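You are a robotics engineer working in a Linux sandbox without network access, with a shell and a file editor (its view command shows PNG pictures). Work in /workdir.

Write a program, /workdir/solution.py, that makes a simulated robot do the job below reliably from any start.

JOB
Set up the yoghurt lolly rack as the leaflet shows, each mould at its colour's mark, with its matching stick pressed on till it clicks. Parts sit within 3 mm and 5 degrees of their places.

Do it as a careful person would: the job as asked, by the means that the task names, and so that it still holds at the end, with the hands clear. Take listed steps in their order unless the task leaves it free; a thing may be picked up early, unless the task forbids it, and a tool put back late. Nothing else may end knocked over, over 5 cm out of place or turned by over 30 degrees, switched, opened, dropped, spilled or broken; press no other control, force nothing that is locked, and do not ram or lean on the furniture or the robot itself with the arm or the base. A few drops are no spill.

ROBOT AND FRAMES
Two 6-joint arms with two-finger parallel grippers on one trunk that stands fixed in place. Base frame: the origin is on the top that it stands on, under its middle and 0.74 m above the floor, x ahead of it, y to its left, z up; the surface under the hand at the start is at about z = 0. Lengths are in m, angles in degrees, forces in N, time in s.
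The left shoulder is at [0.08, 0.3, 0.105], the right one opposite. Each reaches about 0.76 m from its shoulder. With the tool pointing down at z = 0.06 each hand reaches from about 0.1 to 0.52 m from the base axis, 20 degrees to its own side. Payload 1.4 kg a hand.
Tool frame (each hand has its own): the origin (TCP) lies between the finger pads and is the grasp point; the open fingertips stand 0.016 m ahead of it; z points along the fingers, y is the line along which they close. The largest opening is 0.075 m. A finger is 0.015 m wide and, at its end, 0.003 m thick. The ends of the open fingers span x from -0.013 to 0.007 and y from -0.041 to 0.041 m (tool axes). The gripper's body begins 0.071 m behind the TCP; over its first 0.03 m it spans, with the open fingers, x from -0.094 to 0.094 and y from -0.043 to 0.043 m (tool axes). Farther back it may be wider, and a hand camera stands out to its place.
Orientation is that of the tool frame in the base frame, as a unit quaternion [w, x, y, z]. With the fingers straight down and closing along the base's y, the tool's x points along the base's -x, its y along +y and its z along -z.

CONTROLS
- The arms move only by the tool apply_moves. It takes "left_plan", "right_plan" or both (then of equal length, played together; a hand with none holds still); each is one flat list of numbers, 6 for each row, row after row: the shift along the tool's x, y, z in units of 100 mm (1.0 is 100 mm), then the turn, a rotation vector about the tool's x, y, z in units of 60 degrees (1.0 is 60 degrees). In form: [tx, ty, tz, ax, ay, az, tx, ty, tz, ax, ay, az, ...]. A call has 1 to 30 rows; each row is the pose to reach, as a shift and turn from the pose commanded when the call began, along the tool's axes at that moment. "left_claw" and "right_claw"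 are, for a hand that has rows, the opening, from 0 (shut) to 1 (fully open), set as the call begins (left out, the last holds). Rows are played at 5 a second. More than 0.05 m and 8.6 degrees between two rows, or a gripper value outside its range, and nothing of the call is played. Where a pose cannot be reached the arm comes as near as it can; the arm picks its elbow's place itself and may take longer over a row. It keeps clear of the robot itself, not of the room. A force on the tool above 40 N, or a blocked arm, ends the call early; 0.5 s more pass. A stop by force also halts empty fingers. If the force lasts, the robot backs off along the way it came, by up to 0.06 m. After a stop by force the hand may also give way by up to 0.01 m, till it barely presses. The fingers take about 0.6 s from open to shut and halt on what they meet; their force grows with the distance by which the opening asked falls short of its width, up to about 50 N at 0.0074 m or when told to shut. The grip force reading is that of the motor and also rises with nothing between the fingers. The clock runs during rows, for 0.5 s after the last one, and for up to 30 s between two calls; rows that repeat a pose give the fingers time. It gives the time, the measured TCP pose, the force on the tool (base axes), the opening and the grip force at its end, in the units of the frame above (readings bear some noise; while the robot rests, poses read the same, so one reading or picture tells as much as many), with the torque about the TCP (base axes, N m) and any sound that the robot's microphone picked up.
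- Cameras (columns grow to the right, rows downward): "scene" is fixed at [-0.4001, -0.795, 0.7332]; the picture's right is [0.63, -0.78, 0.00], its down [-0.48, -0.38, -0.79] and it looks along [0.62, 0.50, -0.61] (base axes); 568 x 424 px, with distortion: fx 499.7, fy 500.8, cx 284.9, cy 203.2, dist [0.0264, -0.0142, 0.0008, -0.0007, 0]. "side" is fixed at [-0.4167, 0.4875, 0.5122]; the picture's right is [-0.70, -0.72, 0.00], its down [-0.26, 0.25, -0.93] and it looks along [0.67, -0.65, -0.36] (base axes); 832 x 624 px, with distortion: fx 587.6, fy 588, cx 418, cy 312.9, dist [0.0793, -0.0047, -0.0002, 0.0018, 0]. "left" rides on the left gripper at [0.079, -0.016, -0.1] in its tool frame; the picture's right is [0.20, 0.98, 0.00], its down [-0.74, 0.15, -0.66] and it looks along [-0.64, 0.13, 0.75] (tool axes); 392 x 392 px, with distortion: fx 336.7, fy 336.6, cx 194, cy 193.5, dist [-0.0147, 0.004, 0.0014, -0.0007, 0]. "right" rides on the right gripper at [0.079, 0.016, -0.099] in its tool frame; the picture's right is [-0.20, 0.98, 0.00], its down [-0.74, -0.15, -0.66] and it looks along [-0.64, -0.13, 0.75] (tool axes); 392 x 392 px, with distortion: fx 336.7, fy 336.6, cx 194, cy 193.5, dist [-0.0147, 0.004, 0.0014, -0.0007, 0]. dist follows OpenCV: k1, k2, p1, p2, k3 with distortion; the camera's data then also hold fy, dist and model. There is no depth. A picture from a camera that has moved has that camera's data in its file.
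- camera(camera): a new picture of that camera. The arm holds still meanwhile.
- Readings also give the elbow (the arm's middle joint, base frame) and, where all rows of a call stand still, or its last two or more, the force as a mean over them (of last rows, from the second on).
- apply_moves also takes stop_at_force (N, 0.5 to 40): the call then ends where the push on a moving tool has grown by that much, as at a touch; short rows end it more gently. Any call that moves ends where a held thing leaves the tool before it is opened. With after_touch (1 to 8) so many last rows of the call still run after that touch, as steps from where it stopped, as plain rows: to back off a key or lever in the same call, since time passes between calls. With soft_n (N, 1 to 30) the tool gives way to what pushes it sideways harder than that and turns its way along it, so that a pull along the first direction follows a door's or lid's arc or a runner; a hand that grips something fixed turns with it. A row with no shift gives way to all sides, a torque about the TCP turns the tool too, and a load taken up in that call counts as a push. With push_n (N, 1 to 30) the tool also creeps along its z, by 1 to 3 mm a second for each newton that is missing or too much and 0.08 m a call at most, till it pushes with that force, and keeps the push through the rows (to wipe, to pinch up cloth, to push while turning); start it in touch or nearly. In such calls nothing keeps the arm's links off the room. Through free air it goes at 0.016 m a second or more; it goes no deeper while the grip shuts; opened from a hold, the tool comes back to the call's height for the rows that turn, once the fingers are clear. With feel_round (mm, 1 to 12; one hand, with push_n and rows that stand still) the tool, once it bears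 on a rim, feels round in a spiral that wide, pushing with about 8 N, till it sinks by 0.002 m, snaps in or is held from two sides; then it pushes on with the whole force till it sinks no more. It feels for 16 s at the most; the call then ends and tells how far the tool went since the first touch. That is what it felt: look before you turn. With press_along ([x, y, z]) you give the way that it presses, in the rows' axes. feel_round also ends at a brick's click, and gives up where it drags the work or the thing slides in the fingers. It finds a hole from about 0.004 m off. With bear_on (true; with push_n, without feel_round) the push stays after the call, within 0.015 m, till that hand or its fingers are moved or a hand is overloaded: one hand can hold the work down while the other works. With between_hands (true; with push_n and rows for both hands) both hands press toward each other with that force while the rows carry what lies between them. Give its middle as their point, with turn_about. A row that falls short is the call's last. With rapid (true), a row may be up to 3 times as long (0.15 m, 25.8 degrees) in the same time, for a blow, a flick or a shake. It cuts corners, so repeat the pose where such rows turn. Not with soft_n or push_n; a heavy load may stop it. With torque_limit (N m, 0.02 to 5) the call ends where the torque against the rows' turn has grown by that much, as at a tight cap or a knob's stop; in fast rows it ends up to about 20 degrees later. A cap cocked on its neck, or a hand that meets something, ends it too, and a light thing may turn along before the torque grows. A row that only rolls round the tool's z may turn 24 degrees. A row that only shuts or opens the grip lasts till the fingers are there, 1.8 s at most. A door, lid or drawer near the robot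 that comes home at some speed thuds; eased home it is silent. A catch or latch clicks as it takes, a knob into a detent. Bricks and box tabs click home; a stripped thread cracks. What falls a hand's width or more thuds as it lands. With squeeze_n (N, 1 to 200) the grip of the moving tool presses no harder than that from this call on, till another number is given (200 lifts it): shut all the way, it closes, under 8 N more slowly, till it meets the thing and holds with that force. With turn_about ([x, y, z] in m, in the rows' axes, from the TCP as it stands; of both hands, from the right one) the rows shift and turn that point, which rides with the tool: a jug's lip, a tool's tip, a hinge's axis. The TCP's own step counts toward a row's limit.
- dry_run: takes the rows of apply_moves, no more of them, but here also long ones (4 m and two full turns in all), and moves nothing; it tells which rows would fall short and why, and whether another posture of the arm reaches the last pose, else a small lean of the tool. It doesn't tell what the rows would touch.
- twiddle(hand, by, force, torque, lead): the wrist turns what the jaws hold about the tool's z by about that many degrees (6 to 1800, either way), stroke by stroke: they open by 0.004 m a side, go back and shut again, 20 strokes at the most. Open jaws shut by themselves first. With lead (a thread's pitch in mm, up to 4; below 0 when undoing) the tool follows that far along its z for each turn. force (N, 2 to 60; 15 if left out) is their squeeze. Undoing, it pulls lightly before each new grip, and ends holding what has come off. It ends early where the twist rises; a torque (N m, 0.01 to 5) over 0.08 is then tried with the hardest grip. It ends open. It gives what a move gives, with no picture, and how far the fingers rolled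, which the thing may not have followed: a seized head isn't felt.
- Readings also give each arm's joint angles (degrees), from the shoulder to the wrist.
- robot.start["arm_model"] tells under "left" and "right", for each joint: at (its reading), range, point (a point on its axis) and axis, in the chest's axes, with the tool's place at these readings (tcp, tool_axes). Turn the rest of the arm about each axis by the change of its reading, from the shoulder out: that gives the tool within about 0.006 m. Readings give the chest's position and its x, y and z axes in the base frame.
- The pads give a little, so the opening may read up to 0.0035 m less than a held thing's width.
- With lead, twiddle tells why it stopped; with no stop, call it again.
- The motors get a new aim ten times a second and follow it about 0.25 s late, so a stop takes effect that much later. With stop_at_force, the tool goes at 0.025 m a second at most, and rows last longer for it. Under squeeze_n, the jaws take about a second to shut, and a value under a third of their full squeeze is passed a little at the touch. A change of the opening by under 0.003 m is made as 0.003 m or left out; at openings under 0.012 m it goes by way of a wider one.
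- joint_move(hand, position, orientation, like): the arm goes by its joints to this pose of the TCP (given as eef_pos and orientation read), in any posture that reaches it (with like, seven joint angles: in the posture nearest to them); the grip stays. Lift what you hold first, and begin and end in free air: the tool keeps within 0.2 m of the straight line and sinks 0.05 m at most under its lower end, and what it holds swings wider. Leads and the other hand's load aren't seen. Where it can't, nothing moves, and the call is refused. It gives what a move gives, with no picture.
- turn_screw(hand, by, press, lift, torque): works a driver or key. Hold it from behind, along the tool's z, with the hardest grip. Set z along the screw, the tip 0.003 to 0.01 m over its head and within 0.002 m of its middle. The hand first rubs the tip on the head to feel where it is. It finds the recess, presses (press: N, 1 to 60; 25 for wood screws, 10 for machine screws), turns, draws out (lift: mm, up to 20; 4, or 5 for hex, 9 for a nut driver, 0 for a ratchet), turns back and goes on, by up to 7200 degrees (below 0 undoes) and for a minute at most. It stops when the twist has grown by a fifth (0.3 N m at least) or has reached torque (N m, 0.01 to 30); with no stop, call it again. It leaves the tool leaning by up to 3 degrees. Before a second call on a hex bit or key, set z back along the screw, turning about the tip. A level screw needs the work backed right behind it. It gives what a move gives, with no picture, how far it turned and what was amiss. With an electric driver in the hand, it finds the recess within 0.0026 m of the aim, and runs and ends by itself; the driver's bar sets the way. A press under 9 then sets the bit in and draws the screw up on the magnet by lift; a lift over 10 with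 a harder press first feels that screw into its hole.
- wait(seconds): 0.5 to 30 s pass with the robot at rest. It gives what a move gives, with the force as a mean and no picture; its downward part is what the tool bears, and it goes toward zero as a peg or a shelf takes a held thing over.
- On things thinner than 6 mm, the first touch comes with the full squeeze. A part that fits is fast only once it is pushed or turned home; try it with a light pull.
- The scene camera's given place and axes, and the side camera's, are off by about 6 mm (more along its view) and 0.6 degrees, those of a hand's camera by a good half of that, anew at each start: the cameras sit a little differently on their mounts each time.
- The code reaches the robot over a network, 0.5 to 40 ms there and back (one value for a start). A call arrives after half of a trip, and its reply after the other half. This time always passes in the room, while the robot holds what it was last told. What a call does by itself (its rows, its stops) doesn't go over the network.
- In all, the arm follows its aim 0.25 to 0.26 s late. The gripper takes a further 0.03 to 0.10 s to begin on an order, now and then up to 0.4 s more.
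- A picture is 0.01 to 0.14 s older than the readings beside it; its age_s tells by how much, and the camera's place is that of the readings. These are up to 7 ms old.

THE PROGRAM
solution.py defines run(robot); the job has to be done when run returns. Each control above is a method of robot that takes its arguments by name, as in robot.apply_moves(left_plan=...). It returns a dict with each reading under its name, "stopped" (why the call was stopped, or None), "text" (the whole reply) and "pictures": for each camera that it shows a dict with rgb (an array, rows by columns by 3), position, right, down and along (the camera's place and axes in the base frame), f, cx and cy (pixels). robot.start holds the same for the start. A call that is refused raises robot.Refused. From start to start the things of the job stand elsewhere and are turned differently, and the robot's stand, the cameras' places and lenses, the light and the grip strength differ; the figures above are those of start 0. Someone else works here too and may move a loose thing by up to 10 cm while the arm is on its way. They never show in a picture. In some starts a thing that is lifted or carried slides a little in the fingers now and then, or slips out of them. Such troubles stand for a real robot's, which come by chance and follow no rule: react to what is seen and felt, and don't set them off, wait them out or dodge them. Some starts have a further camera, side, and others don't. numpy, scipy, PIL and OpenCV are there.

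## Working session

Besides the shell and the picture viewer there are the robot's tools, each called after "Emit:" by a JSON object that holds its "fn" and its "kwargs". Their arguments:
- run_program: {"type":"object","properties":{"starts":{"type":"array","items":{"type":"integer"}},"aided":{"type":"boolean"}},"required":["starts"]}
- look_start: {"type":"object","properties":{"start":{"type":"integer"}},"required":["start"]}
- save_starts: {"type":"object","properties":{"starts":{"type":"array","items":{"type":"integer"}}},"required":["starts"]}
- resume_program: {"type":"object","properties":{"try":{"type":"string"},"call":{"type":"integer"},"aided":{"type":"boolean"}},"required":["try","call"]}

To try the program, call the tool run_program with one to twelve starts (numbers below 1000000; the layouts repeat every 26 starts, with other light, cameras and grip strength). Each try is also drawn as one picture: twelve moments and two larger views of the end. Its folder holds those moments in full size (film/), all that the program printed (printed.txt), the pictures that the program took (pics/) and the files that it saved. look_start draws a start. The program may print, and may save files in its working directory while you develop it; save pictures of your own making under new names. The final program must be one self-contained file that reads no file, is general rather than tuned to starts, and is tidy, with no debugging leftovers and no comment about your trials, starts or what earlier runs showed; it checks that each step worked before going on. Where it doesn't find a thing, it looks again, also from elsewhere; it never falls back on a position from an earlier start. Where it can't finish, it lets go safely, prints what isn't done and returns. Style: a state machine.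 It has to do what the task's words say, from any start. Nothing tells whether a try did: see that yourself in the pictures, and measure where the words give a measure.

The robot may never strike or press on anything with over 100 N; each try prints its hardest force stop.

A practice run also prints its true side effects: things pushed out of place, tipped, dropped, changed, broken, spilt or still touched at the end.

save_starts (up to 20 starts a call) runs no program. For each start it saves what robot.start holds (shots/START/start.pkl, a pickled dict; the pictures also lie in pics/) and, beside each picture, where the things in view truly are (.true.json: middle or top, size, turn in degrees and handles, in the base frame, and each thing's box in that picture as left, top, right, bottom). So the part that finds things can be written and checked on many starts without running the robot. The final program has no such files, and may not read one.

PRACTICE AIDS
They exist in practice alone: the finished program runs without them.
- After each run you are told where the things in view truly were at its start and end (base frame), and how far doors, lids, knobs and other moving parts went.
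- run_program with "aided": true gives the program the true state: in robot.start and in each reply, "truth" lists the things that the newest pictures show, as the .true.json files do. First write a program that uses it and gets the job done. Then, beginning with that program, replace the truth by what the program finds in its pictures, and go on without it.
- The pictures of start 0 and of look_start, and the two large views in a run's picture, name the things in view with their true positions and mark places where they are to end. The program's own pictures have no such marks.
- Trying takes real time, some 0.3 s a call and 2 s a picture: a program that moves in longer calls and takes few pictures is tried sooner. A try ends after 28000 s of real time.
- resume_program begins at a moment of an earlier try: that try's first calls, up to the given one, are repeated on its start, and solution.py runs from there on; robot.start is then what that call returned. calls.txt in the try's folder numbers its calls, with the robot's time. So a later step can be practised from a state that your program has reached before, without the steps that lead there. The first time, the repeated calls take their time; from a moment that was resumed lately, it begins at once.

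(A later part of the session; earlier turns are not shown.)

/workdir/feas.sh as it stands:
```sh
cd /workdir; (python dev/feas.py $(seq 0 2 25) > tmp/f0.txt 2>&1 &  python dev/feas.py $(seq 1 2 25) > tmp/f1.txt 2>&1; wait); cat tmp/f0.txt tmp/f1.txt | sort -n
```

```bash
cd /workdir && cat src/55_grasps.py src/60_motion.py; cat dev/feas.py
```

```text
# --------------------------------------------------------------------------
# Grasps, and plans that bring a part to its goal: straight there, or with a
# new grasp after a stopover on the table or in the other hand.
# --------------------------------------------------------------------------

APPROACH = 30 * MM  # the straight way in to a grasp, and out of it
OPEN_BY, RELEASE_BY = 14 * MM, 7 * MM
STOPOVER_COST, HANDOVER_COST = 3.0, 3.0
SKEWS = [0] + [6] * 3 + [12] * 8 + [18] * 24  # degrees, for the rounds of a search for a pick
INSERTION = {"plate": 24 * MM, "mould": 59 * MM, "stick": 61 * MM}
STOPOVERS = {"mould": [rest for rest, _, _ in RESTS["mould"][:2]], "stick": [rest for rest, _, _ in RESTS["stick"][1:3]]}
WAIST = {"mould": 45 * MM, "stick": 0.0}  # two hands can hold a part above and below this
ACROSS, ALONG, UPRIGHT = shift(), turn(Z, np.pi / 2), turn(X, np.pi / 2)  # how the jaws close

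# The tool's pose in a part's axes, the width between the pads, a cost, whether the grasp
# is fit to put the part into the rack, and how askew the jaws come at it for want of room.
GRASP = np.dtype([("pose", float, (4, 4)), ("width", float), ("cost", float), ("exact", bool),
                  ("skew", float, (4, 4))])


def grasps(point, jaws, width, depths, cost, exact=False, leans=None):
    """Grasps at a point, which lies so deep behind the fingertips, at many leans."""
    leans = leans or (range(-120, 121, 6) if exact else range(-180, 180, 8))
    return np.array([
        (shift(*np.multiply(point, MM)) @ jaws @ turn(Z, flip) @ turn(Y, np.pi + lean * DEG)
         @ shift(z=(depth - 16) * MM), width * MM, cost + (depths[0] - depth) / 20, exact, shift())
        for depth in depths for flip in (0, np.pi) for lean in leans], GRASP)


GRASPS = {
    "plate": np.concatenate([grasps((x, 0, 4), ACROSS, 58, [11], abs(x) / 25, True, range(-40, 41, 8))
                             for x in (0, -20, 20, -40, 40)]),
    "mould": np.concatenate([
        grasps((0, 0, 70), ACROSS, 26, [13], 0, True), grasps((0, 0, 76), ACROSS, 27, [9], 0.3, True),
        grasps((0, 0, 70), ALONG, 47, [13], 0, True), grasps((0, 0, 76), ALONG, 48, [9], 0.3, True),
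        grasps((0, 0, 45), ALONG, 43, [9], 0.7), grasps((0, 0, 45), ACROSS, 24, [13], 0.7),
        grasps((0, 0, 18), ALONG, 40, [7], 0.7), grasps((0, 0, 18), ACROSS, 21, [13], 0.7)]),
    "stick": np.concatenate([
        grasps((0, 0, 24), ACROSS, 8, [13], 0, True), grasps((0, 0, 29), ACROSS, 8, [7], 0.4, True),
        grasps((0, 0, 24), ALONG, 21, [13], 0, True), grasps((0, 0, 28), ALONG, 21, [10, 6], 0.3, True),
        grasps((0, 0, 34), ACROSS, 8, [6], 1.2, True), grasps((0, 0, 34), ALONG, 21, [6], 1.2, True),
        grasps((0, 0, 1.8), ALONG, 55.6, [10, 5], 1), grasps((0, 0, -32), ACROSS, 3.4, [13], 0.2),
        grasps((0, 0, -24), ALONG, 12, [9, 5], 0.8), grasps((0, 0, -42), ALONG, 12, [8], 1.2),
        *[grasps((x, 0, -1.4), UPRIGHT, 10, [3], 2) for x in (-18, 18)]]),
}


def meeting_poses(count=2500):
    """Poses in the air between the arms, turned every way."""
    random = np.random.default_rng(0)
    spots = random.uniform((0.22, -0.12, 0.19), (0.38, 0.12, 0.3), (count, 3))
    yaw, roll = random.uniform(-np.pi, np.pi, (2, count))
    return shift(*spots.T) @ turn(Z, yaw) @ turn(X, np.arccos(random.uniform(-1, 1, count))) @ turn(Z, roll)


MEETINGS = meeting_poses()


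def load_of(thing, grip):
    balls = BALLS[thing.kind]
    return np.c_[apply(grip, balls[:, :3]), balls[:, 3]]


def lift_of(thing, pose):
    """How far a part has to rise straight up before it is free."""
    return INSERTION[thing.kind] if pose[Z, Z] > 0.7 else 12 * MM


def cheapest(options):
    return min(options, key=lambda option: option[0].min())


class Planner:
    """Plans for one part. Costs are arrays with a row for each arm and a column for each grasp."""

    def __init__(self, world, thing, failures=()):
        self.world, self.thing, self.grasps = world, thing, GRASPS[thing.kind].copy()
        if thing.holder:
            self.grasps = np.append(self.grasps, thing.grasp)
            self.grasps["pose"][-1] = inverse(thing.grip)
        self.none = np.full((len(world.arms), len(self.grasps)), np.inf)
        self.random = np.random.default_rng(len(failures))
        self.fees = np.tile(self.grasps["cost"], (len(world.arms), 1))
        for arm, pose in failures:  # grasps like one that has failed give way to others
            likeness = (self.grasps["pose"][:, :3, :3] * pose[:3, :3]).sum((1, 2))
            self.fees[world.arms.index(arm)] += 1.2 * ramp(likeness, 1 + 2 * np.cos(15 * DEG), 3)

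    def costs(self, pose, rise, opening, before, skews=shift(), more=()):
        """Adds what each grasp costs for the part at this pose; infinite where it cannot be done."""
        costs, poses = self.none.copy(), pose @ self.grasps["pose"] @ skews
        for arm, row, earlier in zip(self.world.arms, costs, before):
            chosen = np.flatnonzero(np.isfinite(earlier) & arm.angles(poses, 0)[1])
            tools = poses[chosen]
            tools = np.stack([tools, tools @ shift(z=-APPROACH / 2), tools @ shift(z=-APPROACH),
                              shift(z=rise / 2) @ tools, shift(z=rise) @ tools], 1)
            q, possible = arm.angles(tools, 1)
            possible = possible.all(1) & (np.abs(q - q[:, :1]).max((1, 2)) < 1)
            widths = self.grasps["width"][chosen]
            for width in np.unique(widths[possible]):
                these = possible & (widths == width)
                entering = Space(self.world, arm, min(width + opening, OPEN), but=[self.thing],
                                 more=[*self.thing.boxes(pose), *more], alone=True)
                rising = Space(self.world, arm, width, but=[self.thing], alone=True)
                room = np.minimum(entering.clearance(q[these, :3].reshape(-1, 6)).reshape(-1, 3).min(1),
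                                  rising.clearance(q[these, 3:].reshape(-1, 6)).reshape(-1, 2).min(1))
                fold = beside_upper_arm(arm.chain(q[these, 0], LINKS), HAND_EXTREMES)
                row[chosen[these]] = (np.where(room > 1 * MM, 2 * ramp(room, 3.5 * MM, 1 * MM), np.inf)
                                      + 1.5 * ramp(slack(q[these]).min(1), 8 * DEG, 0)
                                      + 2 * ramp(fold, 75 * MM, 45 * MM))
        return costs + before

    def picks(self, pose, before, skews=shift()):
        return self.costs(pose, lift_of(self.thing, pose), OPEN_BY, before, skews)

    def obstructed(self, goal):
        """Whether a stray part lies where this one has to go in."""
        balls = np.vstack([load_of(self.thing, shift(z=height) @ goal) for height in (0, 0.03, 0.06)])
        strays = [other for other in self.world.moulds + self.world.sticks
                  if other is not self.thing and not other.missing and not other.fitted]
        return any((Boxes(stray.boxes()).distances(balls[:, :3]) < balls[:, 3] - 3 * MM).any() for stray in strays)

    def placings(self, goal):
        if self.obstructed(goal):
            return self.none
        leans = np.arccos(np.clip(-self.grasps["pose"][:, Z, Z], -1, 1))
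        downward = -(self.grasps["pose"] @ self.world.arms[0].mount)[:, Z, Z]  # of the camera's view
        costs = (leans / (50 * DEG)) ** 2 + 1.5 * ramp(downward, 0.5, 0.05)
        before = np.where(self.grasps["exact"], costs, self.none)
        return self.costs(goal, INSERTION[self.thing.kind], RELEASE_BY, before)

    def passes(self, finals):
        """What it should cost to reach the goal from each grasp by one hand-over, or by two."""
        if self.thing.kind not in WAIST:
            return self.none
        height, upward = self.grasps["pose"][:, Z, 3] - WAIST[self.thing.kind], self.grasps["pose"][:, Z, Z]
        best = (finals + self.fees).min(1, keepdims=True)
        return np.minimum(np.where((height < 5 * MM) & (upward > -0.4), best[::-1] + HANDOVER_COST, np.inf),
                          np.where((height > -5 * MM) & (upward < 0.4), best + 2 * HANDOVER_COST, np.inf))

    def starts(self):
        """The grasps in which the part can leave where it is."""
        best = self.none.copy()
        if self.thing.holder:
            best[self.world.arms.index(self.thing.holder), -1] = 0
        for degrees in SKEWS:
            if best.min() < 1 + degrees / 4:
                break
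            angles = self.random.normal(size=(2, len(self.grasps))) * degrees * DEG
            skews = turn(X, angles[0]) @ turn(Z, angles[1])
            costs = self.picks(self.thing.pose, self.fees + np.hypot(*angles) / (6 * DEG), skews)
            better = costs.min(0) < best.min(0)
            best[:, better], self.grasps["skew"][better] = costs[:, better], skews[better]
        return best

    def bounds(self, poses, costs):
        """A quick lower bound on the cost of using any of the grasps at each of the poses."""
        best = np.full(len(poses), np.inf)
        heights = apply(poses[0] @ self.grasps["pose"], HAND_EXTREMES[:, :3])[..., 2] - HAND_EXTREMES[:, 3]
        for arm, row in zip(self.world.arms, np.where(heights.min(1) > 2 * MM, costs, np.inf)):
            chosen = np.argsort(row)[:min(np.isfinite(row).sum(), 40)]
            _, possible = arm.angles(shift(z=0.02) @ poses[:, None] @ self.grasps["pose"][chosen], 0)
            best = np.minimum(best, np.where(possible, row[chosen], np.inf).min(1, initial=np.inf))
        return best

    def free_spots(self, rest):
        """Poses in which the part could rest on the table, and how cramped it is there."""
        world = self.world
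        spots = grid(world.leaflet.pose, (-0.6, 0.6), (-0.5, 0.1), 0.035)
        spots = spots[(spots[:, 0] > 0.08) & world.within_reach(spots, 0.52)]
        room = Boxes(world.boxes([self.thing])).distances(np.c_[spots, np.full(len(spots), 0.01)]).min(0)
        least = 0.055 if rest[Z, Z] > 0.9 else 0.07
        spots, room = spots[room > least], room[room > least]
        angles = np.arange(0, 360, 20) * DEG
        poses = flat(spots[:, :1], spots[:, 1:], angles) @ rest
        return poses.reshape(-1, 4, 4), np.repeat(ramp(room, least + 0.05, least), len(angles))

    def stopovers(self, starts, onward, goal):
        """Options to set the part down on the table, and to take it anew."""
        onward, options = onward + self.fees, []
        limit = onward.min() + 4 * STOPOVER_COST
        for rest, flip in itertools.product(STOPOVERS[self.thing.kind], (shift(), HALF_TURN)):
            poses, crowding = self.free_spots(rest @ flip)
            detours = crowding + np.linalg.norm(poses[:, :3, 3] - goal[:3, 3], axis=1) + STOPOVER_COST
            bounds = self.bounds(poses, starts) + detours + np.minimum(self.bounds(poses, onward), limit)
            for index in np.argsort(bounds + 2 * self.random.random(len(poses)))[:30]:
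                costs = self.picks(poses[index], starts) if np.isfinite(bounds[index]) else self.none
                if np.isfinite(costs).any():
                    later = min(self.picks(poses[index], onward).min(), limit)
                    options.append((costs + detours[index] + later, poses[index]))
            if options:
                break
        return options

    def handovers(self, onward):
        """Options for the other hand to take the held part."""
        thing, giver = self.thing, self.thing.holder
        q, _ = giver.angles(MEETINGS @ inverse(thing.grip))
        chosen = np.flatnonzero(slack(q) > 10 * DEG)
        space = Space(self.world, giver, giver.gap, load_of(thing, thing.grip), alone=True)
        chosen = chosen[space.clearance(q[chosen]) > 25 * MM]
        # The hands are to keep well apart.
        hand = Boxes([(inverse(thing.pose) @ pose, half, radius) for pose, half, radius in giver.boxes()])
        before, index = onward + self.fees + HANDOVER_COST, self.world.arms.index(giver)
        before[index], before[:, -1] = np.inf, np.inf
        for column in np.flatnonzero(before[1 - index] < before.min() + 2.5):
            grasp = self.grasps[column]
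            balls = np.vstack([balls for link, balls in giver.bodies(grasp["width"] + OPEN_BY) if link == 6])
            room = (hand.distances(apply(grasp["pose"], balls[:, :3])) - balls[:, 3]).min()
            before[:, column] += 3 * ramp(room, 20 * MM, 5 * MM) if room > 5 * MM else np.inf
        before[before > (onward + self.fees + HANDOVER_COST)[1 - index].min() + 2.5] = np.inf
        efforts = travel(q[chosen], giver.q) + self.random.random(len(chosen))
        order = chosen[np.argsort(self.bounds(MEETINGS[chosen], before) + efforts)[:60]] if len(chosen) else ()
        options = ((self.costs(MEETINGS[at], 0, OPEN_BY, before, more=giver.boxes(q[at])), MEETINGS[at])
                   for at in order)
        return itertools.islice((option for option in options if np.isfinite(option[0]).any()), 6)

    def plan_stopover(self):
        """Like `plan`, for a part that is only to be set down somewhere."""
        options = self.stopovers(self.starts(), np.zeros(self.none.shape), self.thing.pose)
        return self.first_move(options or [(self.none, None)])

    def first_move(self, options):
        costs, pose = cheapest(options)
        arm, grasp = np.unravel_index(costs.argmin(), costs.shape)
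        return costs.min(), self.world.arms[arm], self.grasps[grasp], pose

    def plan(self, goals, setbacks=0):
        """The next move of the cheapest plan: its cost, the arm, the grasp and where the part goes.

        The more setbacks there have been, the sooner the part is set down for a new grasp.
        """
        starts, placings = self.starts(), [self.placings(goal) for goal in goals]
        options = [(starts + costs, goal) for costs, goal in zip(placings, goals)]
        finals = np.min(placings, 0)
        passes = self.passes(finals)
        if not self.thing.holder:
            options.append((starts + passes, None))
        elif (starts + passes).min() < (starts + finals).min():
            options += self.handovers(np.minimum(finals, passes))
        options = [(costs + setbacks ** 2, pose) for costs, pose in options]
        if self.thing.kind in WAIST and cheapest(options)[0].min() > starts.min() + STOPOVER_COST + 1.5:
            options += self.stopovers(starts, np.minimum(finals, passes), goals[0])
        return self.first_move(options)


# --------------------------------------------------------------------------
# Moving the arms and taking pictures.
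# --------------------------------------------------------------------------

ROW_SHIFT, ROW_TURN, MOST_ROWS = 0.04, 7 * DEG, 30
ARMS_APART = 0.08


class Trouble(Exception):
    """A step did not go as planned."""


class NoWay(Trouble):
    """There is no clear path to a posture."""


class Driver:
    def __init__(self, robot, world):
        self.robot, self.world = robot, world
        self.outlooks = {arm: Outlooks(world, arm) for arm in world.arms}
        self.latest = {}  # each arm's newest view
        self.clicked = False  # a push fit has been heard to snap

    def play(self, arm, poses, **options):
        """Plays rows that lead through these poses, given as the motors would read them."""
        rows = [to_twist(inverse(arm.reading) @ pose) for pose in poses]
        plan = [float(number) for row in rows for number in np.r_[row[3:] * 10, row[:3] / (60 * DEG)]]
        reply = self.robot.apply_moves(**{arm.side + "_plan": plan}, **options)
        arm.read(reply)
        return self.listen(reply)

    def listen(self, reply):
        self.clicked |= any(sound in str(reply.get("heard")) for sound in ("snap", "click"))
        return reply

    def grip(self, arm, gap, squeeze=200):
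        return self.play(arm, [arm.reading] * 2, squeeze_n=squeeze,
                         **{arm.side + "_claw": float(min(gap / OPEN, 1))})

    def follow(self, arm, route, pace=1.0):
        """Moves through these postures, easing in and out of each."""
        poses = []
        for a, b in zip(route, route[1:]):
            fine = arm.ideal_pose(np.linspace(a, b, 25))
            lengths = np.r_[0, np.cumsum([max(np.divide(difference(*pair), (ROW_SHIFT, ROW_TURN))) + 1e-9
                                          for pair in zip(fine, fine[1:])])]
            steps = np.r_[0.5, np.ones(int(lengths[-1] / pace)), 0.5]
            shares = np.interp(np.cumsum(steps) / steps.sum(), lengths / lengths[-1], np.linspace(0, 1, 25))
            poses += list(arm.ideal_pose(a + shares[:, None] * (b - a)))
        poses.append(poses[-1])
        for first in range(0, len(poses), MOST_ROWS):
            if first:
                arm.reading = poses[first - 1]
            reply = self.play(arm, poses[first:first + MOST_ROWS])
            if reply["stopped"] or "leant on" in reply["text"]:
                raise Trouble(f"the {arm.side} arm was stopped: {reply['stopped'] or 'it met something'}")

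    def space(self, arm, **options):
        load = load_of(arm.held, arm.held.grip) if arm.held else None
        return Space(self.world, arm, arm.gap, load, **options)

    def go(self, arm, q):
        """Goes to a posture by a clear path, for which the other arm may have to make way."""
        other = self.world.other(arm)
        if travel(arm.q, q) < 2 * MM:
            return
        route = self.space(arm, alone=True).path(arm.q, q)
        if route and not other.offering and not self.make_way(other, postures_along(route, 0.05)):
            space = self.space(arm)
            route = space.path(arm.q, q) if space.clearance(q[None])[0] > 0 else None
        if not route:
            raise NoWay(f"no way for the {arm.side} arm")
        self.follow(arm, route, 0.7 if arm.held else 1.0)
        if np.any(np.greater(difference(arm.pose(), arm.pose(q)), (0.05, 20 * DEG))):
            raise Trouble(f"the {arm.side} arm fell short")

    def make_way(self, arm, route):
        """Takes an arm out of the other's route; returns whether it is then well clear."""
        other, space = self.world.other(arm), self.space(arm)
        postures = np.vstack([arm.q, PARKED[space.clearance(PARKED) > MARGIN]])
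        apart = arm.distances(postures, other, route)
        for index in np.argsort(0.02 * travel(postures, arm.q) - np.minimum(apart, ARMS_APART))[:5]:
            if index == 0:
                break
            way = space.path(arm.q, postures[index])
            if way:
                self.follow(arm, way)
                return apart[index] > ARMS_APART / 2
        return apart[0] > ARMS_APART / 2

    def park(self, arm):
        """Draws an arm in and turns it a little away from the other."""
        postures = PARKED[self.space(arm).clearance(PARKED) > MARGIN]
        aim = np.r_[np.sign(arm.foot[1, 3]) * 25 * DEG, HOME[1:]]
        self.go(arm, postures[travel(postures, aim).argmin()] if len(postures) else HOME)

    def rise(self, arm):
        """Gains some room above the parts."""
        space = self.space(arm)
        lacking = TALLEST_PART + 0.09 - space.lowest(arm.q[None])[0]
        if lacking > 0.02:
            self.follow(arm, [arm.q, space.hover(arm.pose(), min(lacking, 0.09))], 0.7)

    def withdraw(self, arm, gap):
        """Opens the hand, and draws it back from what was between the fingers."""
        self.grip(arm, gap)
        self.slide(arm, arm.pose() @ shift(z=-APPROACH))

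    def slide(self, arm, pose, step=8 * MM, **options):
        """Moves the tool straight to a pose near by."""
        here = arm.pose()
        distance, angle = difference(here, pose)
        count = min(int(max(distance / step, angle / (3 * DEG))) + 1, MOST_ROWS - 1)
        q, _ = arm.angles(np.array([between(here, pose, share) for share in np.arange(count + 1) / count]), 3)
        q = np.vstack([q[1:], q[-1]]) + arm.q - q[0]
        reply = self.play(arm, arm.ideal_pose(q), **options)
        arm.strain = arm.strain + q[-1] - arm.q
        return reply

    def relax(self, arm):
        """Takes back the strain, so that the hand rests on what it has pressed."""
        self.play(arm, arm.ideal_pose(arm.q - np.outer([0.25, 0.5, 0.75, 1, 1], arm.strain)))

    def settle(self, arm, pose, tolerance=0.7 * MM):
        """Slides to a pose in free air, and corrects for the joints' friction."""
        for _ in range(4):
            distance, angle = difference(arm.pose(), pose)
            if distance < tolerance and angle < tolerance / 0.12:
                break
            if self.slide(arm, pose)["stopped"]:
                raise Trouble(f"the {arm.side} hand met something")

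    def look(self, arm):
        """Takes a picture, and fits all known things that it should show."""
        world = self.world
        view = world.add_view(self.listen(self.robot.camera(camera=arm.side))["pictures"][arm.side], arm)
        arm.q, arm.reading = view.q, arm.ideal_pose(view.q)
        self.latest[arm] = view
        world.update(view)
        return view

    def shown(self, view, camera, points, blockers):
        """How well a camera in this pose shows each of the points; a hidden one counts for little."""
        quality = Outlooks.quality(view, camera[None], points)[0]
        return quality * np.where(Boxes(blockers).hide(camera[:3, 3], points), 0.2, 1)

    def look_at(self, arms, points, needs, but=()):
        """Takes the picture that shows the needed points best; returns it and how well it does."""
        room, options = self.world.boxes(but), []
        wanted = np.argsort(-needs * (1 + np.random.default_rng(0).random(len(needs))))[:160]
        for arm in arms:
            q = self.outlooks[arm].free if self.world.leaflet.place else self.outlooks[arm].fenced
            cameras = arm.pose(q) @ arm.mount
            effort = 1 + 0.7 * travel(q, arm.q)
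            gains = Outlooks.quality(self.latest[arm], cameras, points[wanted]) @ needs[wanted] / effort
            order, space = np.argsort(-gains)[:1500], self.space(arm, alone=True)
            order = order[(space.clearance(q[order]) > 15 * MM) & (space.lowest(q[order]) > TALLEST_PART + 0.02)]
            blockers = room + self.world.other(arm).boxes()
            options += [(self.shown(self.latest[arm], cameras[index], points, blockers) @ needs / effort[index],
                         arm, q[index]) for index in order[:30]]
        for _, arm, q in best_of(options, 8):
            try:
                self.go(arm, q)
            except NoWay:
                continue
            view = self.look(arm)
            return view, self.shown(view, view.pose, points, room + view.arm_boxes)
        raise Trouble("no posture to look from")
exec(open('/workdir/dev/lib.py').read())
def true_world(s,sign=1):
    w=World(start_of(s));T=true_things(s);ms=list(w.moulds);ss=list(w.sticks);rng=np.random.default_rng(s+100*sign+1000);rng.shuffle(ms);rng.shuffle(ss)
    for t in T:
        n=t['name'];x,y,z=t['centre']
        th={'rack base':w.base,'slotted plate':w.plate,'stick block':w.block,'leaflet':w.leaflet,'plate rest':w.rest}.get(n) or (ms if n=='lolly mould' else ss).pop()
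        p=true_pose(t)
        if p is None:p=flat(x,y,t['yaw']*DEG+(sign<0)*np.pi)@resting(th.kind,turn(X,(t['tilt'] if th.kind=='stick' else 92.6)*DEG))
        w.put(th,p,LEVEL)
    if not w.rest.place:w.put(w.rest,shift(z=-.014)@w.plate.pose,LEVEL)
    return w
def goals_of(w,th):
    if th.kind=='plate':
        g=w.base.pose@shift(z=PLATE_ON_POSTS);return [g if g[:3,0]@w.leaflet.pose[:3,0]>0 else g@HALF_TURN]
    k=COLOURS.index(th.colour);g=w.plate.pose@shift((k-2)*PITCH,0,POCKET_FLOOR-PLATE_ON_POSTS+(MOULD_HEIGHT if th.kind=='stick' else 0));return [g,g@HALF_TURN]
if __name__=='__main__':
  for s in map(int,sys.argv[1:]):
    w=true_world(s);out=[];t0=time.time()
    for group in([w.plate],w.moulds,w.sticks):
        todo=list(group);fails=0;n={}
        if group is w.sticks:todo.sort(key=lambda t:(t.pose[2,2]>.9))
        while todo and fails<len(todo):
            th=todo[0];G=goals_of(w,th);origin=th.pose
            cost,arm,g,to=Planner(w,th).plan(G);n[th]=n.get(th,0)+1
            if not np.isfinite(cost) or n[th]>4:todo.append(todo.pop(0));fails+=1;continue
            sk=difference(shift(),g['skew'])[1]/DEG
            o=f"{th.kind[0]}{'' if th.pose[2,2]>.9 else '_'}{cost:.0f}"+(f'[{sk:.0f}]' if sk>0 else '');fails=0;pose=th.pose@g['pose']
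            for k in range(5):
                o+=arm.side[0].upper();w.take(th,arm,g,inverse(g['pose']));arm.q=arm.angles(pose)[0];arm.gap=g['width']
                cost,taker,g,to=Planner(w,th).plan(G)
                if not np.isfinite(cost):o+='!';to=origin
                w.let_go(th,to)
                if taker is arm or not np.isfinite(cost):break
                arm=taker;pose=to@g['pose']
            home=any(np.allclose(to,x) for x in G);lean=np.arccos(np.clip(-g['pose'][2,2],-1,1))/DEG
            out.append(o+(('/%d'%lean if lean>25 else '') if home else '>'))
            if home:todo.pop(0)
        for th in todo:
            out+=[f'FAIL({th.kind} {th.pose[:3,3].round(2)} up{th.pose[2,2]:.1f})']
    print(s,'%.0fs'%(time.time()-t0),' '.join(o for o in out if not(len(o)==3 and o[1] in '012')),flush=True)
```

```bash
cd /workdir && time sh feas.sh
```

```text
0 3s FAIL(stick [ 0.18 -0.43  0.02] up0.0) FAIL(stick [ 0.08 -0.48  0.02] up0.0) FAIL(stick [ 0.19 -0.7   0.02] up0.0) FAIL(stick [ 0.34 -0.51  0.06] up1.0) FAIL(stick [ 0.41 -0.5   0.06] up1.0)
1 8s m5L> FAIL(stick [ 0.11 -0.46  0.02] up0.0) FAIL(stick [ 0.36 -0.61  0.02] up0.0) FAIL(stick [ 0.1  -0.59  0.02] up0.0) FAIL(stick [ 0.29 -0.42  0.06] up1.0) FAIL(stick [ 0.36 -0.42  0.06] up1.0)
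2 3s FAIL(stick [ 0.08 -0.59  0.02] up0.0) FAIL(stick [ 0.27 -0.72  0.02] up0.0) FAIL(stick [ 0.06 -0.47  0.02] up0.0) FAIL(stick [ 0.41 -0.49  0.06] up1.0) FAIL(stick [ 0.3  -0.49  0.06] up1.0)
3 4s FAIL(stick [ 0.58 -0.54  0.02] up0.0) FAIL(stick [ 0.45 -0.48  0.02] up0.0) FAIL(stick [ 0.74 -0.29  0.06] up1.0) FAIL(stick [ 0.75 -0.42  0.06] up1.0) FAIL(stick [ 0.67 -0.32  0.06] up1.0)
4 4s FAIL(stick [ 0.24 -0.46  0.02] up0.0) FAIL(stick [ 0.14 -0.25  0.02] up0.3) FAIL(stick [ 0.55 -0.19  0.02] up0.0) FAIL(stick [ 0.29 -0.22  0.06] up1.0) FAIL(stick [ 0.34 -0.35  0.06] up1.0)
5 3s FAIL(stick [ 0.12 -0.49  0.02] up0.0) FAIL(stick [ 0.11 -0.6   0.02] up0.0) FAIL(stick [ 0.39 -0.52  0.06] up1.0) FAIL(stick [ 0.32 -0.52  0.06] up1.0) FAIL(stick [ 0.31 -0.61  0.06] up1.0)
6 3s m2L/36 FAIL(stick [ 0.26 -0.39  0.02] up-0.4) FAIL(stick [ 0.32 -0.57  0.02] up0.0) FAIL(stick [ 0.49 -0.38  0.06] up1.0) FAIL(stick [ 0.39 -0.42  0.06] up1.0) FAIL(stick [ 0.39 -0.33  0.06] up1.0)
7 7s m4R> FAIL(stick [ 0.49 -0.55  0.02] up-0.4) FAIL(stick [ 0.29 -0.68  0.02] up0.0) FAIL(stick [ 0.08 -0.47  0.02] up0.0) FAIL(stick [ 0.25 -0.48  0.02] up0.0) FAIL(stick [ 0.37 -0.51  0.06] up1.0)
8 3s FAIL(stick [-0.01 -0.42  0.02] up0.0) FAIL(stick [ 0.12 -0.4   0.02] up-0.4) FAIL(stick [ 0.13 -0.67  0.02] up0.0) FAIL(stick [ 0.36 -0.49  0.06] up1.0) FAIL(stick [ 0.44 -0.46  0.06] up1.0)
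9 4s FAIL(stick [0.27 0.02 0.02] up-0.3) FAIL(stick [ 0.15 -0.16  0.02] up0.0) FAIL(stick [0.07 0.13 0.02] up0.0) FAIL(stick [ 0.33 -0.14  0.06] up1.0) FAIL(stick [ 0.38 -0.01  0.06] up1.0)
10 5s m_5R> m_4R/54 FAIL(stick [ 0.32 -0.35  0.02] up0.3) FAIL(stick [ 0.11 -0.48  0.02] up0.0) FAIL(stick [ 0.46 -0.4   0.02] up0.0) FAIL(stick [ 0.34 -0.65  0.02] up-0.4) FAIL(stick [ 0.22 -0.42  0.06] up1.0)
11 7s m2L/29 FAIL(stick [ 0.75 -0.24  0.02] up0.0) FAIL(stick [ 0.69 -0.51  0.02] up0.0) FAIL(stick [ 0.49 -0.59  0.02] up0.0) FAIL(stick [ 0.58 -0.38  0.06] up1.0) FAIL(stick [ 0.51 -0.46  0.06] up1.0)
12 7s m2L/29 m5R> FAIL(stick [ 0.5  -0.58  0.02] up0.3) FAIL(stick [ 0.04 -0.62  0.02] up0.0) FAIL(stick [ 0.11 -0.5   0.02] up0.0) FAIL(stick [ 0.34 -0.54  0.06] up1.0) FAIL(stick [ 0.34 -0.68  0.06] up1.0)
13 3s FAIL(stick [ 0.72 -0.27  0.02] up0.0) FAIL(stick [ 0.34 -0.42  0.02] up0.0) FAIL(stick [ 0.57 -0.54  0.02] up0.0) FAIL(stick [ 0.58 -0.38  0.06] up1.0) FAIL(stick [ 0.67 -0.46  0.06] up1.0)
14 3s FAIL(stick [ 0.09 -0.63  0.02] up0.0) FAIL(stick [ 0.37 -0.67  0.02] up0.0) FAIL(stick [-0.02 -0.44  0.02] up0.0) FAIL(stick [ 0.31 -0.44  0.06] up1.0) FAIL(stick [ 0.24 -0.48  0.06] up1.0)
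15 3s m3L FAIL(stick [ 0.15 -0.51  0.02] up0.0) FAIL(stick [ 0.51 -0.36  0.02] up0.0) FAIL(stick [ 0.22 -0.32  0.06] up1.0) FAIL(stick [ 0.29 -0.32  0.06] up1.0) FAIL(stick [ 0.22 -0.41  0.06] up1.0)
16 3s FAIL(stick [ 0.39 -0.04  0.02] up-0.4) FAIL(stick [ 0.3  -0.17  0.02] up0.0) FAIL(stick [ 0.15 -0.18  0.02] up0.0) FAIL(stick [0.2  0.04 0.06] up1.0) FAIL(stick [0.1  0.03 0.06] up1.0)
17 7s m5R> FAIL(stick [ 0.32 -0.68  0.02] up0.0) FAIL(stick [ 0.41 -0.48  0.02] up0.0) FAIL(stick [ 0.29 -0.6   0.06] up1.0) FAIL(stick [ 0.24 -0.48  0.06] up1.0) FAIL(stick [ 0.14 -0.49  0.06] up1.0)
18 4s FAIL(stick [ 0.15 -0.22  0.02] up0.3) FAIL(stick [ 0.52 -0.12  0.02] up0.0) FAIL(stick [ 0.41 -0.3   0.02] up0.0) FAIL(stick [ 0.2  -0.11  0.06] up1.0) FAIL(stick [ 0.27 -0.11  0.06] up1.0)
19 6s m4R> FAIL(stick [ 0.45 -0.57  0.02] up0.0) FAIL(stick [ 0.11 -0.58  0.02] up0.0) FAIL(stick [ 0.34 -0.67  0.02] up0.0) FAIL(stick [ 0.36 -0.39  0.02] up0.3) FAIL(stick [ 0.22 -0.48  0.06] up1.0)
20 3s FAIL(stick [ 0.13 -0.7   0.02] up0.0) FAIL(stick [ 0.31 -0.72  0.02] up0.0) FAIL(stick [ 0.11 -0.5   0.02] up0.0) FAIL(stick [ 0.41 -0.55  0.06] up1.0) FAIL(stick [ 0.32 -0.5   0.06] up1.0)
21 8s m2R/36 m4R> FAIL(stick [ 0.31 -0.5   0.02] up0.0) FAIL(stick [ 0.48 -0.29  0.02] up0.0) FAIL(stick [ 0.11 -0.52  0.02] up0.0) FAIL(stick [ 0.24 -0.32  0.06] up1.0) FAIL(stick [ 0.14 -0.34  0.06] up1.0)
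22 8s m1L/29 m5L> FAIL(stick [ 0.37 -0.38  0.02] up0.0) FAIL(stick [ 0.12 -0.5   0.02] up0.0) FAIL(stick [ 0.24 -0.55  0.06] up1.0) FAIL(stick [ 0.24 -0.46  0.06] up1.0) FAIL(stick [ 0.17 -0.46  0.06] up1.0)
23 3s m3R/54 FAIL(stick [ 0.13 -0.41  0.02] up0.0) FAIL(stick [ 0.16 -0.57  0.02] up0.0) FAIL(stick [ 0.43 -0.53  0.06] up1.0) FAIL(stick [ 0.36 -0.55  0.06] up1.0) FAIL(stick [ 0.34 -0.64  0.06] up1.0)
24 3s m2R/29 FAIL(stick [ 0.34 -0.42  0.02] up-0.4) FAIL(stick [ 0.13 -0.51  0.02] up0.0) FAIL(stick [ 0.45 -0.52  0.02] up0.0) FAIL(stick [ 0.26 -0.54  0.06] up1.0) FAIL(stick [ 0.32 -0.64  0.06] up1.0)
25 3s m_4RL m2R/36 FAIL(stick [ 0.23 -0.37  0.02] up0.0) FAIL(stick [ 0.59 -0.2   0.02] up0.0) FAIL(stick [ 0.41 -0.48  0.02] up0.0) FAIL(stick [ 0.57 -0.37  0.06] up1.0) FAIL(stick [ 0.47 -0.29  0.06] up1.0)
real	1m6.005s
user	1m50.366s
sys	0m3.950s
```

```bash
cd /workdir && sed -i 's/            if home:todo.pop(0)/            if home:todo.pop(0);th.fitted=True/' dev/feas.py && time sh feas.sh
```

```text
0 9s s_5RL/42 s_4R/54 s_5R> s_2R/29
1 29s m5L> s_4R> s_1L s_5R> s_2R/29 s_7R> s_3R/29
2 9s s_3R/54 s_5R> s_2R/29 s_3R/54
3 21s s_5R> s_2R/29 s_5R> s_2R/29 s8[21]R/66 s12[24]RLR s3R/54
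4 11s s_3R/72 s_7[10]R> s_0R s_1R/48 s5R/42 s1R/29
5 8s s_3R/54 s_5R> s_2R/29
6 8s m2L/36 s_4RL s_5RL/29
7 17s m4R> s_5[5]RL s_4R> s_1R/48 s_4R/72 s_6R> s_2R/29
8 46s s_3R/54 s_5RL/36 s_7RL!> s_7RL!> s_7RL!> s_7RL!> s7RLR FAIL(stick [ 0.13 -0.67  0.02] up0.0)
9 19s s_8[7]L> s_2L/29 s_4R> s_4RL s_3L/59 s5L> s_1L/29
10 25s m_5R> m_4R/54 s_4R> s_1L/29 s_4R> s_1R/29 s_5RL/29 s_11RLR
11 16s m2L/29 s_13[33]R> s_2R/29 s_2R/53 s3R/42 FAIL(stick [ 0.69 -0.51  0.02] up0.0)
12 20s m2L/29 m5R> s_4R/48 s_5R> s_2R/29 s_5R> s_2R/29
13 24s s_10[18]R> s_2R/29 s_5R> s_2R/29 s_5R> s_2R/29 s2R/42 s7RLR
14 17s s_4RL s_5R> s_2R/29 s_8RL/54
15 7s m3L s_4RL s_5RL/29
16 21s s_4RL s_6RL s_5R> s_4R> s_2L/29
17 13s m5R> s_4RL s_5R> s_1R
18 7s s_4RL s_4R> s_2L/42 s_4RL s4L/29
19 19s m4R> s_5RL s_1R/48 s_6R> s_2R/29 s_6R> s_3R/29
20 23s s_5R> s_2R/29 s_8RL/54 s_7R> s_3R/29
21 19s m2R/36 m4R> s_3R/48 s_5RL s_5R> s_1L/42 s8[19]L/59
22 14s m1L/29 m5L> s_4RL s_5R> s_2R/36
23 9s m3R/54 s_5RL/42 s_5R> s_2R/29
24 10s m2R/29 s_4RL/29 s_5RL/48 s_5R> s_2R/29
25 13s m_4RL m2R/36 s_3R/59 s_7[12]R/78 s_5R> s_2R/29 s2R/36
real	3m40.138s
user	6m57.024s
sys	0m6.644s
```

Emit:
{"fn": "run_program", "kwargs": {"starts": [2,6,7,9,15,4], "aided": true}}

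```text
start 2: the program ran to its end; ended at 719 s after 525 calls; force stops 0; side effects: none; picture: runs/016_start2/film.png
truly, at the start (base frame, m): rack base middle [0.285, -0.243, 0.033], turned -89.0 degrees; slotted plate middle [0.392, -0.219, 0.018], turned -91.0 degrees; lolly mould middle [0.2, 0.099, 0.043], turned -120.0 degrees; lolly mould middle [0.156, 0.17, 0.043], turned -5.0 degrees; lolly mould middle [0.152, -0.023, 0.043], turned 165.0 degrees; lolly mould middle [0.278, 0.006, 0.043], turned -26.0 degrees; lolly mould middle [0.38, 0.034, 0.043], turned 163.0 degrees; lolly stick middle [0.304, -0.487, 0.055], turned -91.0 degrees; lolly stick middle [0.064, -0.469, 0.018], turned -53.0 degrees; lolly stick middle [0.264, -0.732, 0.018], turned 161.0 degrees; lolly stick middle [0.092, -0.59, 0.018], turned -88.0 degrees; lolly stick middle [0.406, -0.492, 0.054], turned 23.0 degrees; plate rest middle [0.392, -0.219, 0.007], turned -91.0 degrees; leaflet middle [0.555, -0.299, 0.133], turned -90.0 degrees; stick block middle [0.304, -0.532, 0.028], turned -91.0 degrees
truly, at the end (base frame, m): rack base middle [0.285, -0.243, 0.033], turned -89.0 degrees; slotted plate middle [0.286, -0.243, 0.054], turned -89.0 degrees; lolly mould middle [0.283, -0.115, 0.049], turned -88.0 degrees; lolly mould middle [0.285, -0.179, 0.049], turned -89.0 degrees; lolly mould middle [0.286, -0.243, 0.049], turned -89.0 degrees; lolly mould middle [0.287, -0.307, 0.049], turned -90.0 degrees; lolly mould middle [0.289, -0.371, 0.049], turned 91.0 degrees; lolly stick middle [0.283, -0.115, 0.084], turned -88.0 degrees; lolly stick middle [0.285, -0.178, 0.084], turned 90.0 degrees; lolly stick middle [0.286, -0.243, 0.084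], turned 92.0 degrees; lolly stick middle [0.288, -0.307, 0.085], turned 90.0 degrees; lolly stick middle [0.289, -0.371, 0.085], turned 91.0 degrees; stick block middle [0.304, -0.532, 0.028], turned -91.0 degrees; plate rest middle [0.392, -0.219, 0.007], turned -91.0 degrees; leaflet middle [0.555, -0.299, 0.133], turned -90.0 degrees
fitted 11 calls 526 wall 1055 cpu 91

start 6: the program ran to its end; ended at 737 s after 533 calls; force stops 0; side effects: none; picture: runs/016_start6/film.png
truly, at the start (base frame, m): rack base middle [0.201, -0.101, 0.033], turned -96.0 degrees; slotted plate middle [0.348, -0.064, 0.018], turned -96.0 degrees; lolly mould middle [0.217, 0.363, 0.043], turned 26.0 degrees; lolly mould middle [0.322, 0.384, 0.043], turned -10.0 degrees; lolly mould middle [0.185, 0.162, 0.043], turned -4.0 degrees; lolly mould middle [0.351, 0.171, 0.043], turned -136.0 degrees; lolly mould middle [0.269, 0.278, 0.043], turned -19.0 degrees; lolly stick middle [0.389, -0.33, 0.055], turned -87.0 degrees; lolly stick middle [0.259, -0.381, 0.021], turned -24.0 degrees; lolly stick middle [0.393, -0.42, 0.055], turned -87.0 degrees; lolly stick middle [0.309, -0.564, 0.018], turned 62.0 degrees; lolly stick middle [0.492, -0.375, 0.054], turned -46.0 degrees; stick block middle [0.391, -0.375, 0.028], turned -87.0 degrees; leaflet middle [0.581, -0.011, 0.133], turned -91.0 degrees; plate rest middle [0.348, -0.064, 0.007], turned -96.0 degrees
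truly, at the end (base frame, m): rack base middle [0.201, -0.101, 0.033], turned -96.0 degrees; slotted plate middle [0.202, -0.101, 0.054], turned -96.0 degrees; lolly mould middle [0.214, 0.026, 0.049], turned 84.0 degrees; lolly mould middle [0.208, -0.037, 0.049], turned -96.0 degrees; lolly mould middle [0.202, -0.1, 0.049], turned -95.0 degrees; lolly mould middle [0.196, -0.165, 0.049], turned 84.0 degrees; lolly mould middle [0.189, -0.229, 0.049], turned -96.0 degrees; lolly stick middle [0.214, 0.027, 0.085], turned 84.0 degrees; lolly stick middle [0.208, -0.038, 0.085], turned 84.0 degrees; lolly stick middle [0.202, -0.1, 0.084], turned 85.0 degrees; lolly stick middle [0.196, -0.166, 0.084], turned 84.0 degrees; lolly stick middle [0.189, -0.228, 0.084], turned -95.0 degrees; stick block middle [0.391, -0.375, 0.028], turned -87.0 degrees; plate rest middle [0.348, -0.064, 0.007], turned -96.0 degrees
fitted 11 calls 534 wall 1073 cpu 82

start 7: the program ran to its end; ended at 1043 s after 705 calls; force stops 0; side effects: none; picture: runs/016_start7/film.png
truly, at the start (base frame, m): rack base middle [0.238, -0.196, 0.033], turned -84.0 degrees; slotted plate middle [0.372, -0.219, 0.018], turned -86.0 degrees; lolly mould middle [0.12, 0.165, 0.043], turned -15.0 degrees; lolly mould middle [0.285, 0.239, 0.043], turned 58.0 degrees; lolly mould middle [0.114, 0.019, 0.043], turned -76.0 degrees; lolly mould middle [0.316, 0.066, 0.043], turned 122.0 degrees; lolly mould middle [0.419, 0.071, 0.043], turned -28.0 degrees; lolly stick middle [0.366, -0.511, 0.055], turned -92.0 degrees; lolly stick middle [0.258, -0.477, 0.018], turned -56.0 degrees; lolly stick middle [0.279, -0.681, 0.018], turned 122.0 degrees; lolly stick middle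 [0.083, -0.47, 0.018], turned -119.0 degrees; lolly stick middle [0.491, -0.546, 0.021], turned -30.0 degrees; plate rest middle [0.372, -0.219, 0.007], turned -86.0 degrees; leaflet middle [0.583, -0.222, 0.133], turned -90.0 degrees; stick block middle [0.364, -0.556, 0.028], turned -92.0 degrees
truly, at the end (base frame, m): rack base middle [0.238, -0.196, 0.033], turned -84.0 degrees; slotted plate middle [0.239, -0.196, 0.054], turned -84.0 degrees; lolly mould middle [0.224, -0.069, 0.049], turned -84.0 degrees; lolly mould middle [0.231, -0.132, 0.049], turned -83.0 degrees; lolly mould middle [0.238, -0.197, 0.049], turned -84.0 degrees; lolly mould middle [0.246, -0.259, 0.049], turned 97.0 degrees; lolly mould middle [0.252, -0.324, 0.049], turned -84.0 degrees; lolly stick middle [0.224, -0.068, 0.084], turned -84.0 degrees; lolly stick middle [0.231, -0.132, 0.084], turned 96.0 degrees; lolly stick middle [0.238, -0.197, 0.085], turned -84.0 degrees; lolly stick middle [0.246, -0.259, 0.084], turned 98.0 degrees; lolly stick middle [0.252, -0.324, 0.084], turned 97.0 degrees; stick block middle [0.364, -0.556, 0.028], turned -92.0 degrees; plate rest middle [0.372, -0.219, 0.007], turned -86.0 degrees; leaflet middle [0.583, -0.222, 0.133], turned -90.0 degrees
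fitted 11 calls 706 wall 1424 cpu 168

start 9: the program ran to its end; ended at 803 s after 596 calls; force stops 0; side effects: none; picture: runs/016_start9/film.png
truly, at the start (base frame, m): rack base middle [0.286, 0.231, 0.033], turned -90.0 degrees; slotted plate middle [0.395, 0.25, 0.018], turned -90.0 degrees; lolly mould middle [0.052, 0.587, 0.043], turned -170.0 degrees; lolly mould middle [0.276, 0.652, 0.043], turned 133.0 degrees; lolly mould middle [0.111, 0.478, 0.043], turned 158.0 degrees; lolly mould middle [0.202, 0.485, 0.043], turned -70.0 degrees; lolly mould middle [0.36, 0.537, 0.043], turned -107.0 degrees; lolly stick middle [0.278, 0.021, 0.023], turned -58.0 degrees; lolly stick middle [0.059, 0.125, 0.018], turned 121.0 degrees; lolly stick middle [0.331, -0.143, 0.055], turned -82.0 degrees; lolly stick middle [0.158, -0.148, 0.018], turned -25.0 degrees; lolly stick middle [0.375, -0.007, 0.054], turned 137.0 degrees; plate rest middle [0.395, 0.25, 0.007], turned -90.0 degrees; leaflet middle [0.565, 0.269, 0.133], turned -94.0 degrees; stick block middle [0.325, -0.098, 0.028], turned -82.0 degrees
truly, at the end (base frame, m): rack base middle [0.286, 0.231, 0.033], turned -90.0 degrees; slotted plate middle [0.286, 0.23, 0.054], turned -90.0 degrees; lolly mould middle [0.287, 0.359, 0.049], turned 90.0 degrees; lolly mould middle [0.287, 0.295, 0.049], turned 90.0 degrees; lolly mould middle [0.287, 0.231, 0.049], turned 90.0 degrees; lolly mould middle [0.286, 0.167, 0.049], turned 90.0 degrees; lolly mould middle [0.286, 0.103, 0.049], turned 90.0 degrees; lolly stick middle [0.287, 0.359, 0.084], turned 90.0 degrees; lolly stick middle [0.287, 0.295, 0.084], turned 90.0 degrees; lolly stick middle [0.287,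 0.23, 0.085], turned -89.0 degrees; lolly stick middle [0.286, 0.166, 0.085], turned -90.0 degrees; lolly stick middle [0.286, 0.102, 0.084], turned 91.0 degrees; plate rest middle [0.394, 0.25, 0.007], turned -90.0 degrees; leaflet middle [0.565, 0.269, 0.133], turned -94.0 degrees; stick block middle [0.325, -0.098, 0.028], turned -82.0 degrees
fitted 11 calls 597 wall 1219 cpu 100

start 15: the program ran to its end; ended at 1059 s after 789 calls; force stops 0; side effects: none; picture: runs/016_start15/film.png
truly, at the start (base frame, m): rack base middle [0.165, -0.051, 0.033], turned -89.0 degrees; slotted plate middle [0.363, -0.04, 0.018], turned -86.0 degrees; lolly mould middle [0.231, 0.258, 0.043], turned -19.0 degrees; lolly mould middle [0.312, 0.294, 0.043], turned 33.0 degrees; lolly mould middle [0.259, 0.107, 0.043], turned -158.0 degrees; lolly mould middle [0.334, 0.218, 0.043], turned -67.0 degrees; lolly mould middle [0.493, 0.269, 0.043], turned 97.0 degrees; lolly stick middle [0.291, -0.319, 0.055], turned -91.0 degrees; lolly stick middle [0.221, -0.318, 0.055], turned -91.0 degrees; lolly stick middle [0.157, -0.513, 0.018], turned -163.0 degrees; lolly stick middle [0.219, -0.408, 0.055], turned -91.0 degrees; lolly stick middle [0.512, -0.361, 0.018], turned -133.0 degrees; stick block middle [0.29, -0.364, 0.028], turned -91.0 degrees; leaflet middle [0.56, -0.063, 0.133], turned -87.0 degrees; plate rest middle [0.363, -0.04, 0.007], turned -86.0 degrees
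truly, at the end (base frame, m): rack base middle [0.165, -0.051, 0.033], turned -89.0 degrees; slotted plate middle [0.164, -0.05, 0.054], turned -89.0 degrees; lolly mould middle [0.162, 0.077, 0.049], turned 91.0 degrees; lolly mould middle [0.163, 0.014, 0.049], turned -89.0 degrees; lolly mould middle [0.165, -0.05, 0.049], turned 91.0 degrees; lolly mould middle [0.166, -0.115, 0.049], turned -89.0 degrees; lolly mould middle [0.167, -0.178, 0.049], turned 91.0 degrees; lolly stick middle [0.162, 0.078, 0.084], turned 91.0 degrees; lolly stick middle [0.163, 0.014, 0.084], turned 91.0 degrees; lolly stick middle [0.165, -0.05, 0.084], turned 91.0 degrees; lolly stick middle [0.166, -0.115, 0.084], turned 92.0 degrees; lolly stick middle [0.167, -0.177, 0.084], turned 91.0 degrees; stick block middle [0.29, -0.364, 0.028], turned -91.0 degrees; plate rest middle [0.363, -0.04, 0.007], turned -86.0 degrees
fitted 11 calls 790 wall 1706 cpu 108

start 4: the program ran to its end; ended at 772 s after 571 calls; force stops 0; side effects: none; picture: runs/016_start4/film.png
truly, at the start (base frame, m): rack base middle [0.276, 0.083, 0.033], turned -93.0 degrees; slotted plate middle [0.401, 0.051, 0.018], turned -92.0 degrees; lolly mould middle [0.21, 0.415, 0.043], turned -73.0 degrees; lolly mould middle [0.417, 0.426, 0.043], turned -81.0 degrees; lolly mould middle [0.134, 0.177, 0.043], turned 171.0 degrees; lolly mould middle [0.277, 0.369, 0.043], turned -12.0 degrees; lolly mould middle [0.421, 0.282, 0.043], turned 81.0 degrees; lolly stick middle [0.29, -0.225, 0.055], turned -90.0 degrees; lolly stick middle [0.147, -0.243, 0.014], turned -33.0 degrees; lolly stick middle [0.343, -0.354, 0.053], turned -50.0 degrees; lolly stick middle [0.24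, -0.452, 0.018], turned -34.0 degrees; lolly stick middle [0.554, -0.184, 0.018], turned -35.0 degrees; stick block middle [0.29, -0.27, 0.028], turned -90.0 degrees; leaflet middle [0.571, 0.126, 0.133], turned -92.0 degrees; plate rest middle [0.401, 0.051, 0.007], turned -92.0 degrees
truly, at the end (base frame, m): rack base middle [0.276, 0.083, 0.033], turned -93.0 degrees; slotted plate middle [0.277, 0.084, 0.054], turned -93.0 degrees; lolly mould middle [0.283, 0.211, 0.049], turned -93.0 degrees; lolly mould middle [0.28, 0.147, 0.049], turned -93.0 degrees; lolly mould middle [0.277, 0.084, 0.049], turned 87.0 degrees; lolly mould middle [0.273, 0.02, 0.049], turned -92.0 degrees; lolly mould middle [0.269, -0.045, 0.049], turned 87.0 degrees; lolly stick middle [0.283, 0.211, 0.084], turned -93.0 degrees; lolly stick middle [0.28, 0.146, 0.085], turned 87.0 degrees; lolly stick middle [0.277, 0.085, 0.084], turned 87.0 degrees; lolly stick middle [0.273, 0.02, 0.084], turned 88.0 degrees; lolly stick middle [0.269, -0.045, 0.084], turned 87.0 degrees; stick block middle [0.29, -0.27, 0.028], turned -90.0 degrees
fitted 11 calls 572 wall 1084 cpu 95
```

```bash
cd /workdir && cp -r src src_016 && for s in 2 6 7 9 15 4; do echo "== $s"; grep -v '^press\|^plan\|^first look\| down \| taken \| rests \|^inspect\|^fitted' runs/016_start$s/printed.txt | cut -c1-160 | head -20; grep -c "rests" runs/016_start$s/printed.txt; done; cat dev/hooks.py; cat dev/presses.py
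```

```text
== 2
0
== 6
0
== 7
0
== 9
0
== 15
0
== 4
0


# ---- development only: everything goes to files, little to the reply ----
import pickle, time, traceback, os, builtins
_T = open('trace.txt', 'w'); _LOG = []; _JOB = []
def print(*a):
    builtins.print(len(_LOG) - 1, *a, file=_T, flush=True)
_now = lambda: len(_LOG) - 1
class Logged:
    def __init__(s, robot):
        s.robot, s.start, s.Refused = robot, robot.start, robot.Refused; _LOG.append(('start', {}, robot.start))
    def __getattr__(s, name):
        f = getattr(s.robot, name)
        def call(**k):
            r = f(**k); c = dict(r)
            c['pictures'] = {n: {**p, 'rgb': cv2.imencode('.png', np.ascontiguousarray(p['rgb']))[1]} for n, p in r.get('pictures', {}).items()}
            _LOG.append((name, k, c)); return r
        return call
def _wrap(name):
    f = getattr(Job, name)
    def g(s):
        print('>', name, s.thing and s.thing.name, s.arm and s.arm.side[0], _LOG[-1][2].get('time_s')); return f(s)
    g.__name__ = name; setattr(Job, name, g)
for _n in 'survey locate reach take carry align lower ease loosen press release recover inspect finish shuffle'.split():
    if hasattr(Job, _n): _wrap(_n)
def run(robot):
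    r = Logged(robot); t = time.time(); c = time.process_time(); job = None
    try: job = Job(r); job.run()
    except Exception: print(traceback.format_exc()); builtins.print(traceback.format_exc()[-400:])
    finally:
        pickle.dump(_LOG, open('log.pkl', 'wb')); pickle.dump(_SNAP, open('snap.pkl', 'wb'))
        builtins.print('fitted', job and sum(t.fitted for t in job.world.things), 'calls', len(_LOG), 'wall %.0f cpu %.0f' % (time.time() - t, time.process_time() - c))
exec(open('/workdir/dev/lib.py').read())
import re
for run in sys.argv[1:]:
    L=raw_log(run);S=load_snaps(run);lines=open(f'/workdir/runs/{run}/trace.txt').read().splitlines()
    for i,l in enumerate(lines):
        m=re.match(r'(\d+) > press (\w+) stick (\w)',l)
        if not m:continue
        c=int(m[1]);cam=max(k for k in S if k<=c);s=S[cam];st=s['things'][m[2]+' stick'];mo=s['things'][m[2]+' mould']
        ps=[]
        for l2 in lines[i+1:]:
            if ' press ' in l2 and '>' not in l2:ps.append(l2)
            elif '> ' in l2:break
        seq=' '.join('%.0f:%.0f'%(float(re.search(r'above (\S+)',p)[1]),float(re.findall(r'\[([^\]]*)\]',p)[1].split()[2])) for p in ps)
        f=[f for f in s['fits'] if f['name']==m[2]+' mould' and f['good']]
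        mp=s['camera']@f[0]['pose'] if f else mo['pose']
        est=apply(st['pose'],(0,0,-.008))-apply(mp,(0,0,.0425));est2=apply(st['pose'],(0,0,-.008))-apply(mo['pose'],(0,0,.0425))
        T=L[cam][2].get('truth',[]);ts=min([t for t in T if 'lolly stick' in t['name']],key=lambda t:np.linalg.norm(t['centre']-st['pose'][:3,3]),default=None);tm=min([t for t in T if 'mould' in t['name']],key=lambda t:np.linalg.norm(t['centre'][:2]-mo['pose'][:2,3]),default=None)
        R=mo['pose'][:3,:3].T
        tr=(R@(np.array(ts['centre'])-tm['centre'])*1000) if ts and tm else np.zeros(3)
        g=inverse(st['grip'])[:3,2].round(1) if st['held'] else 'retaken'
        print(run[-7:],c,m[2],m[3],g,'err view',(R@est*1000-tr).round(0),'all',(R@est2*1000-tr).round(0),ts and (ts['tilt'],tm['tilt']),ps[-1].split()[-1] if ps else '','|',seq[-90:])
```

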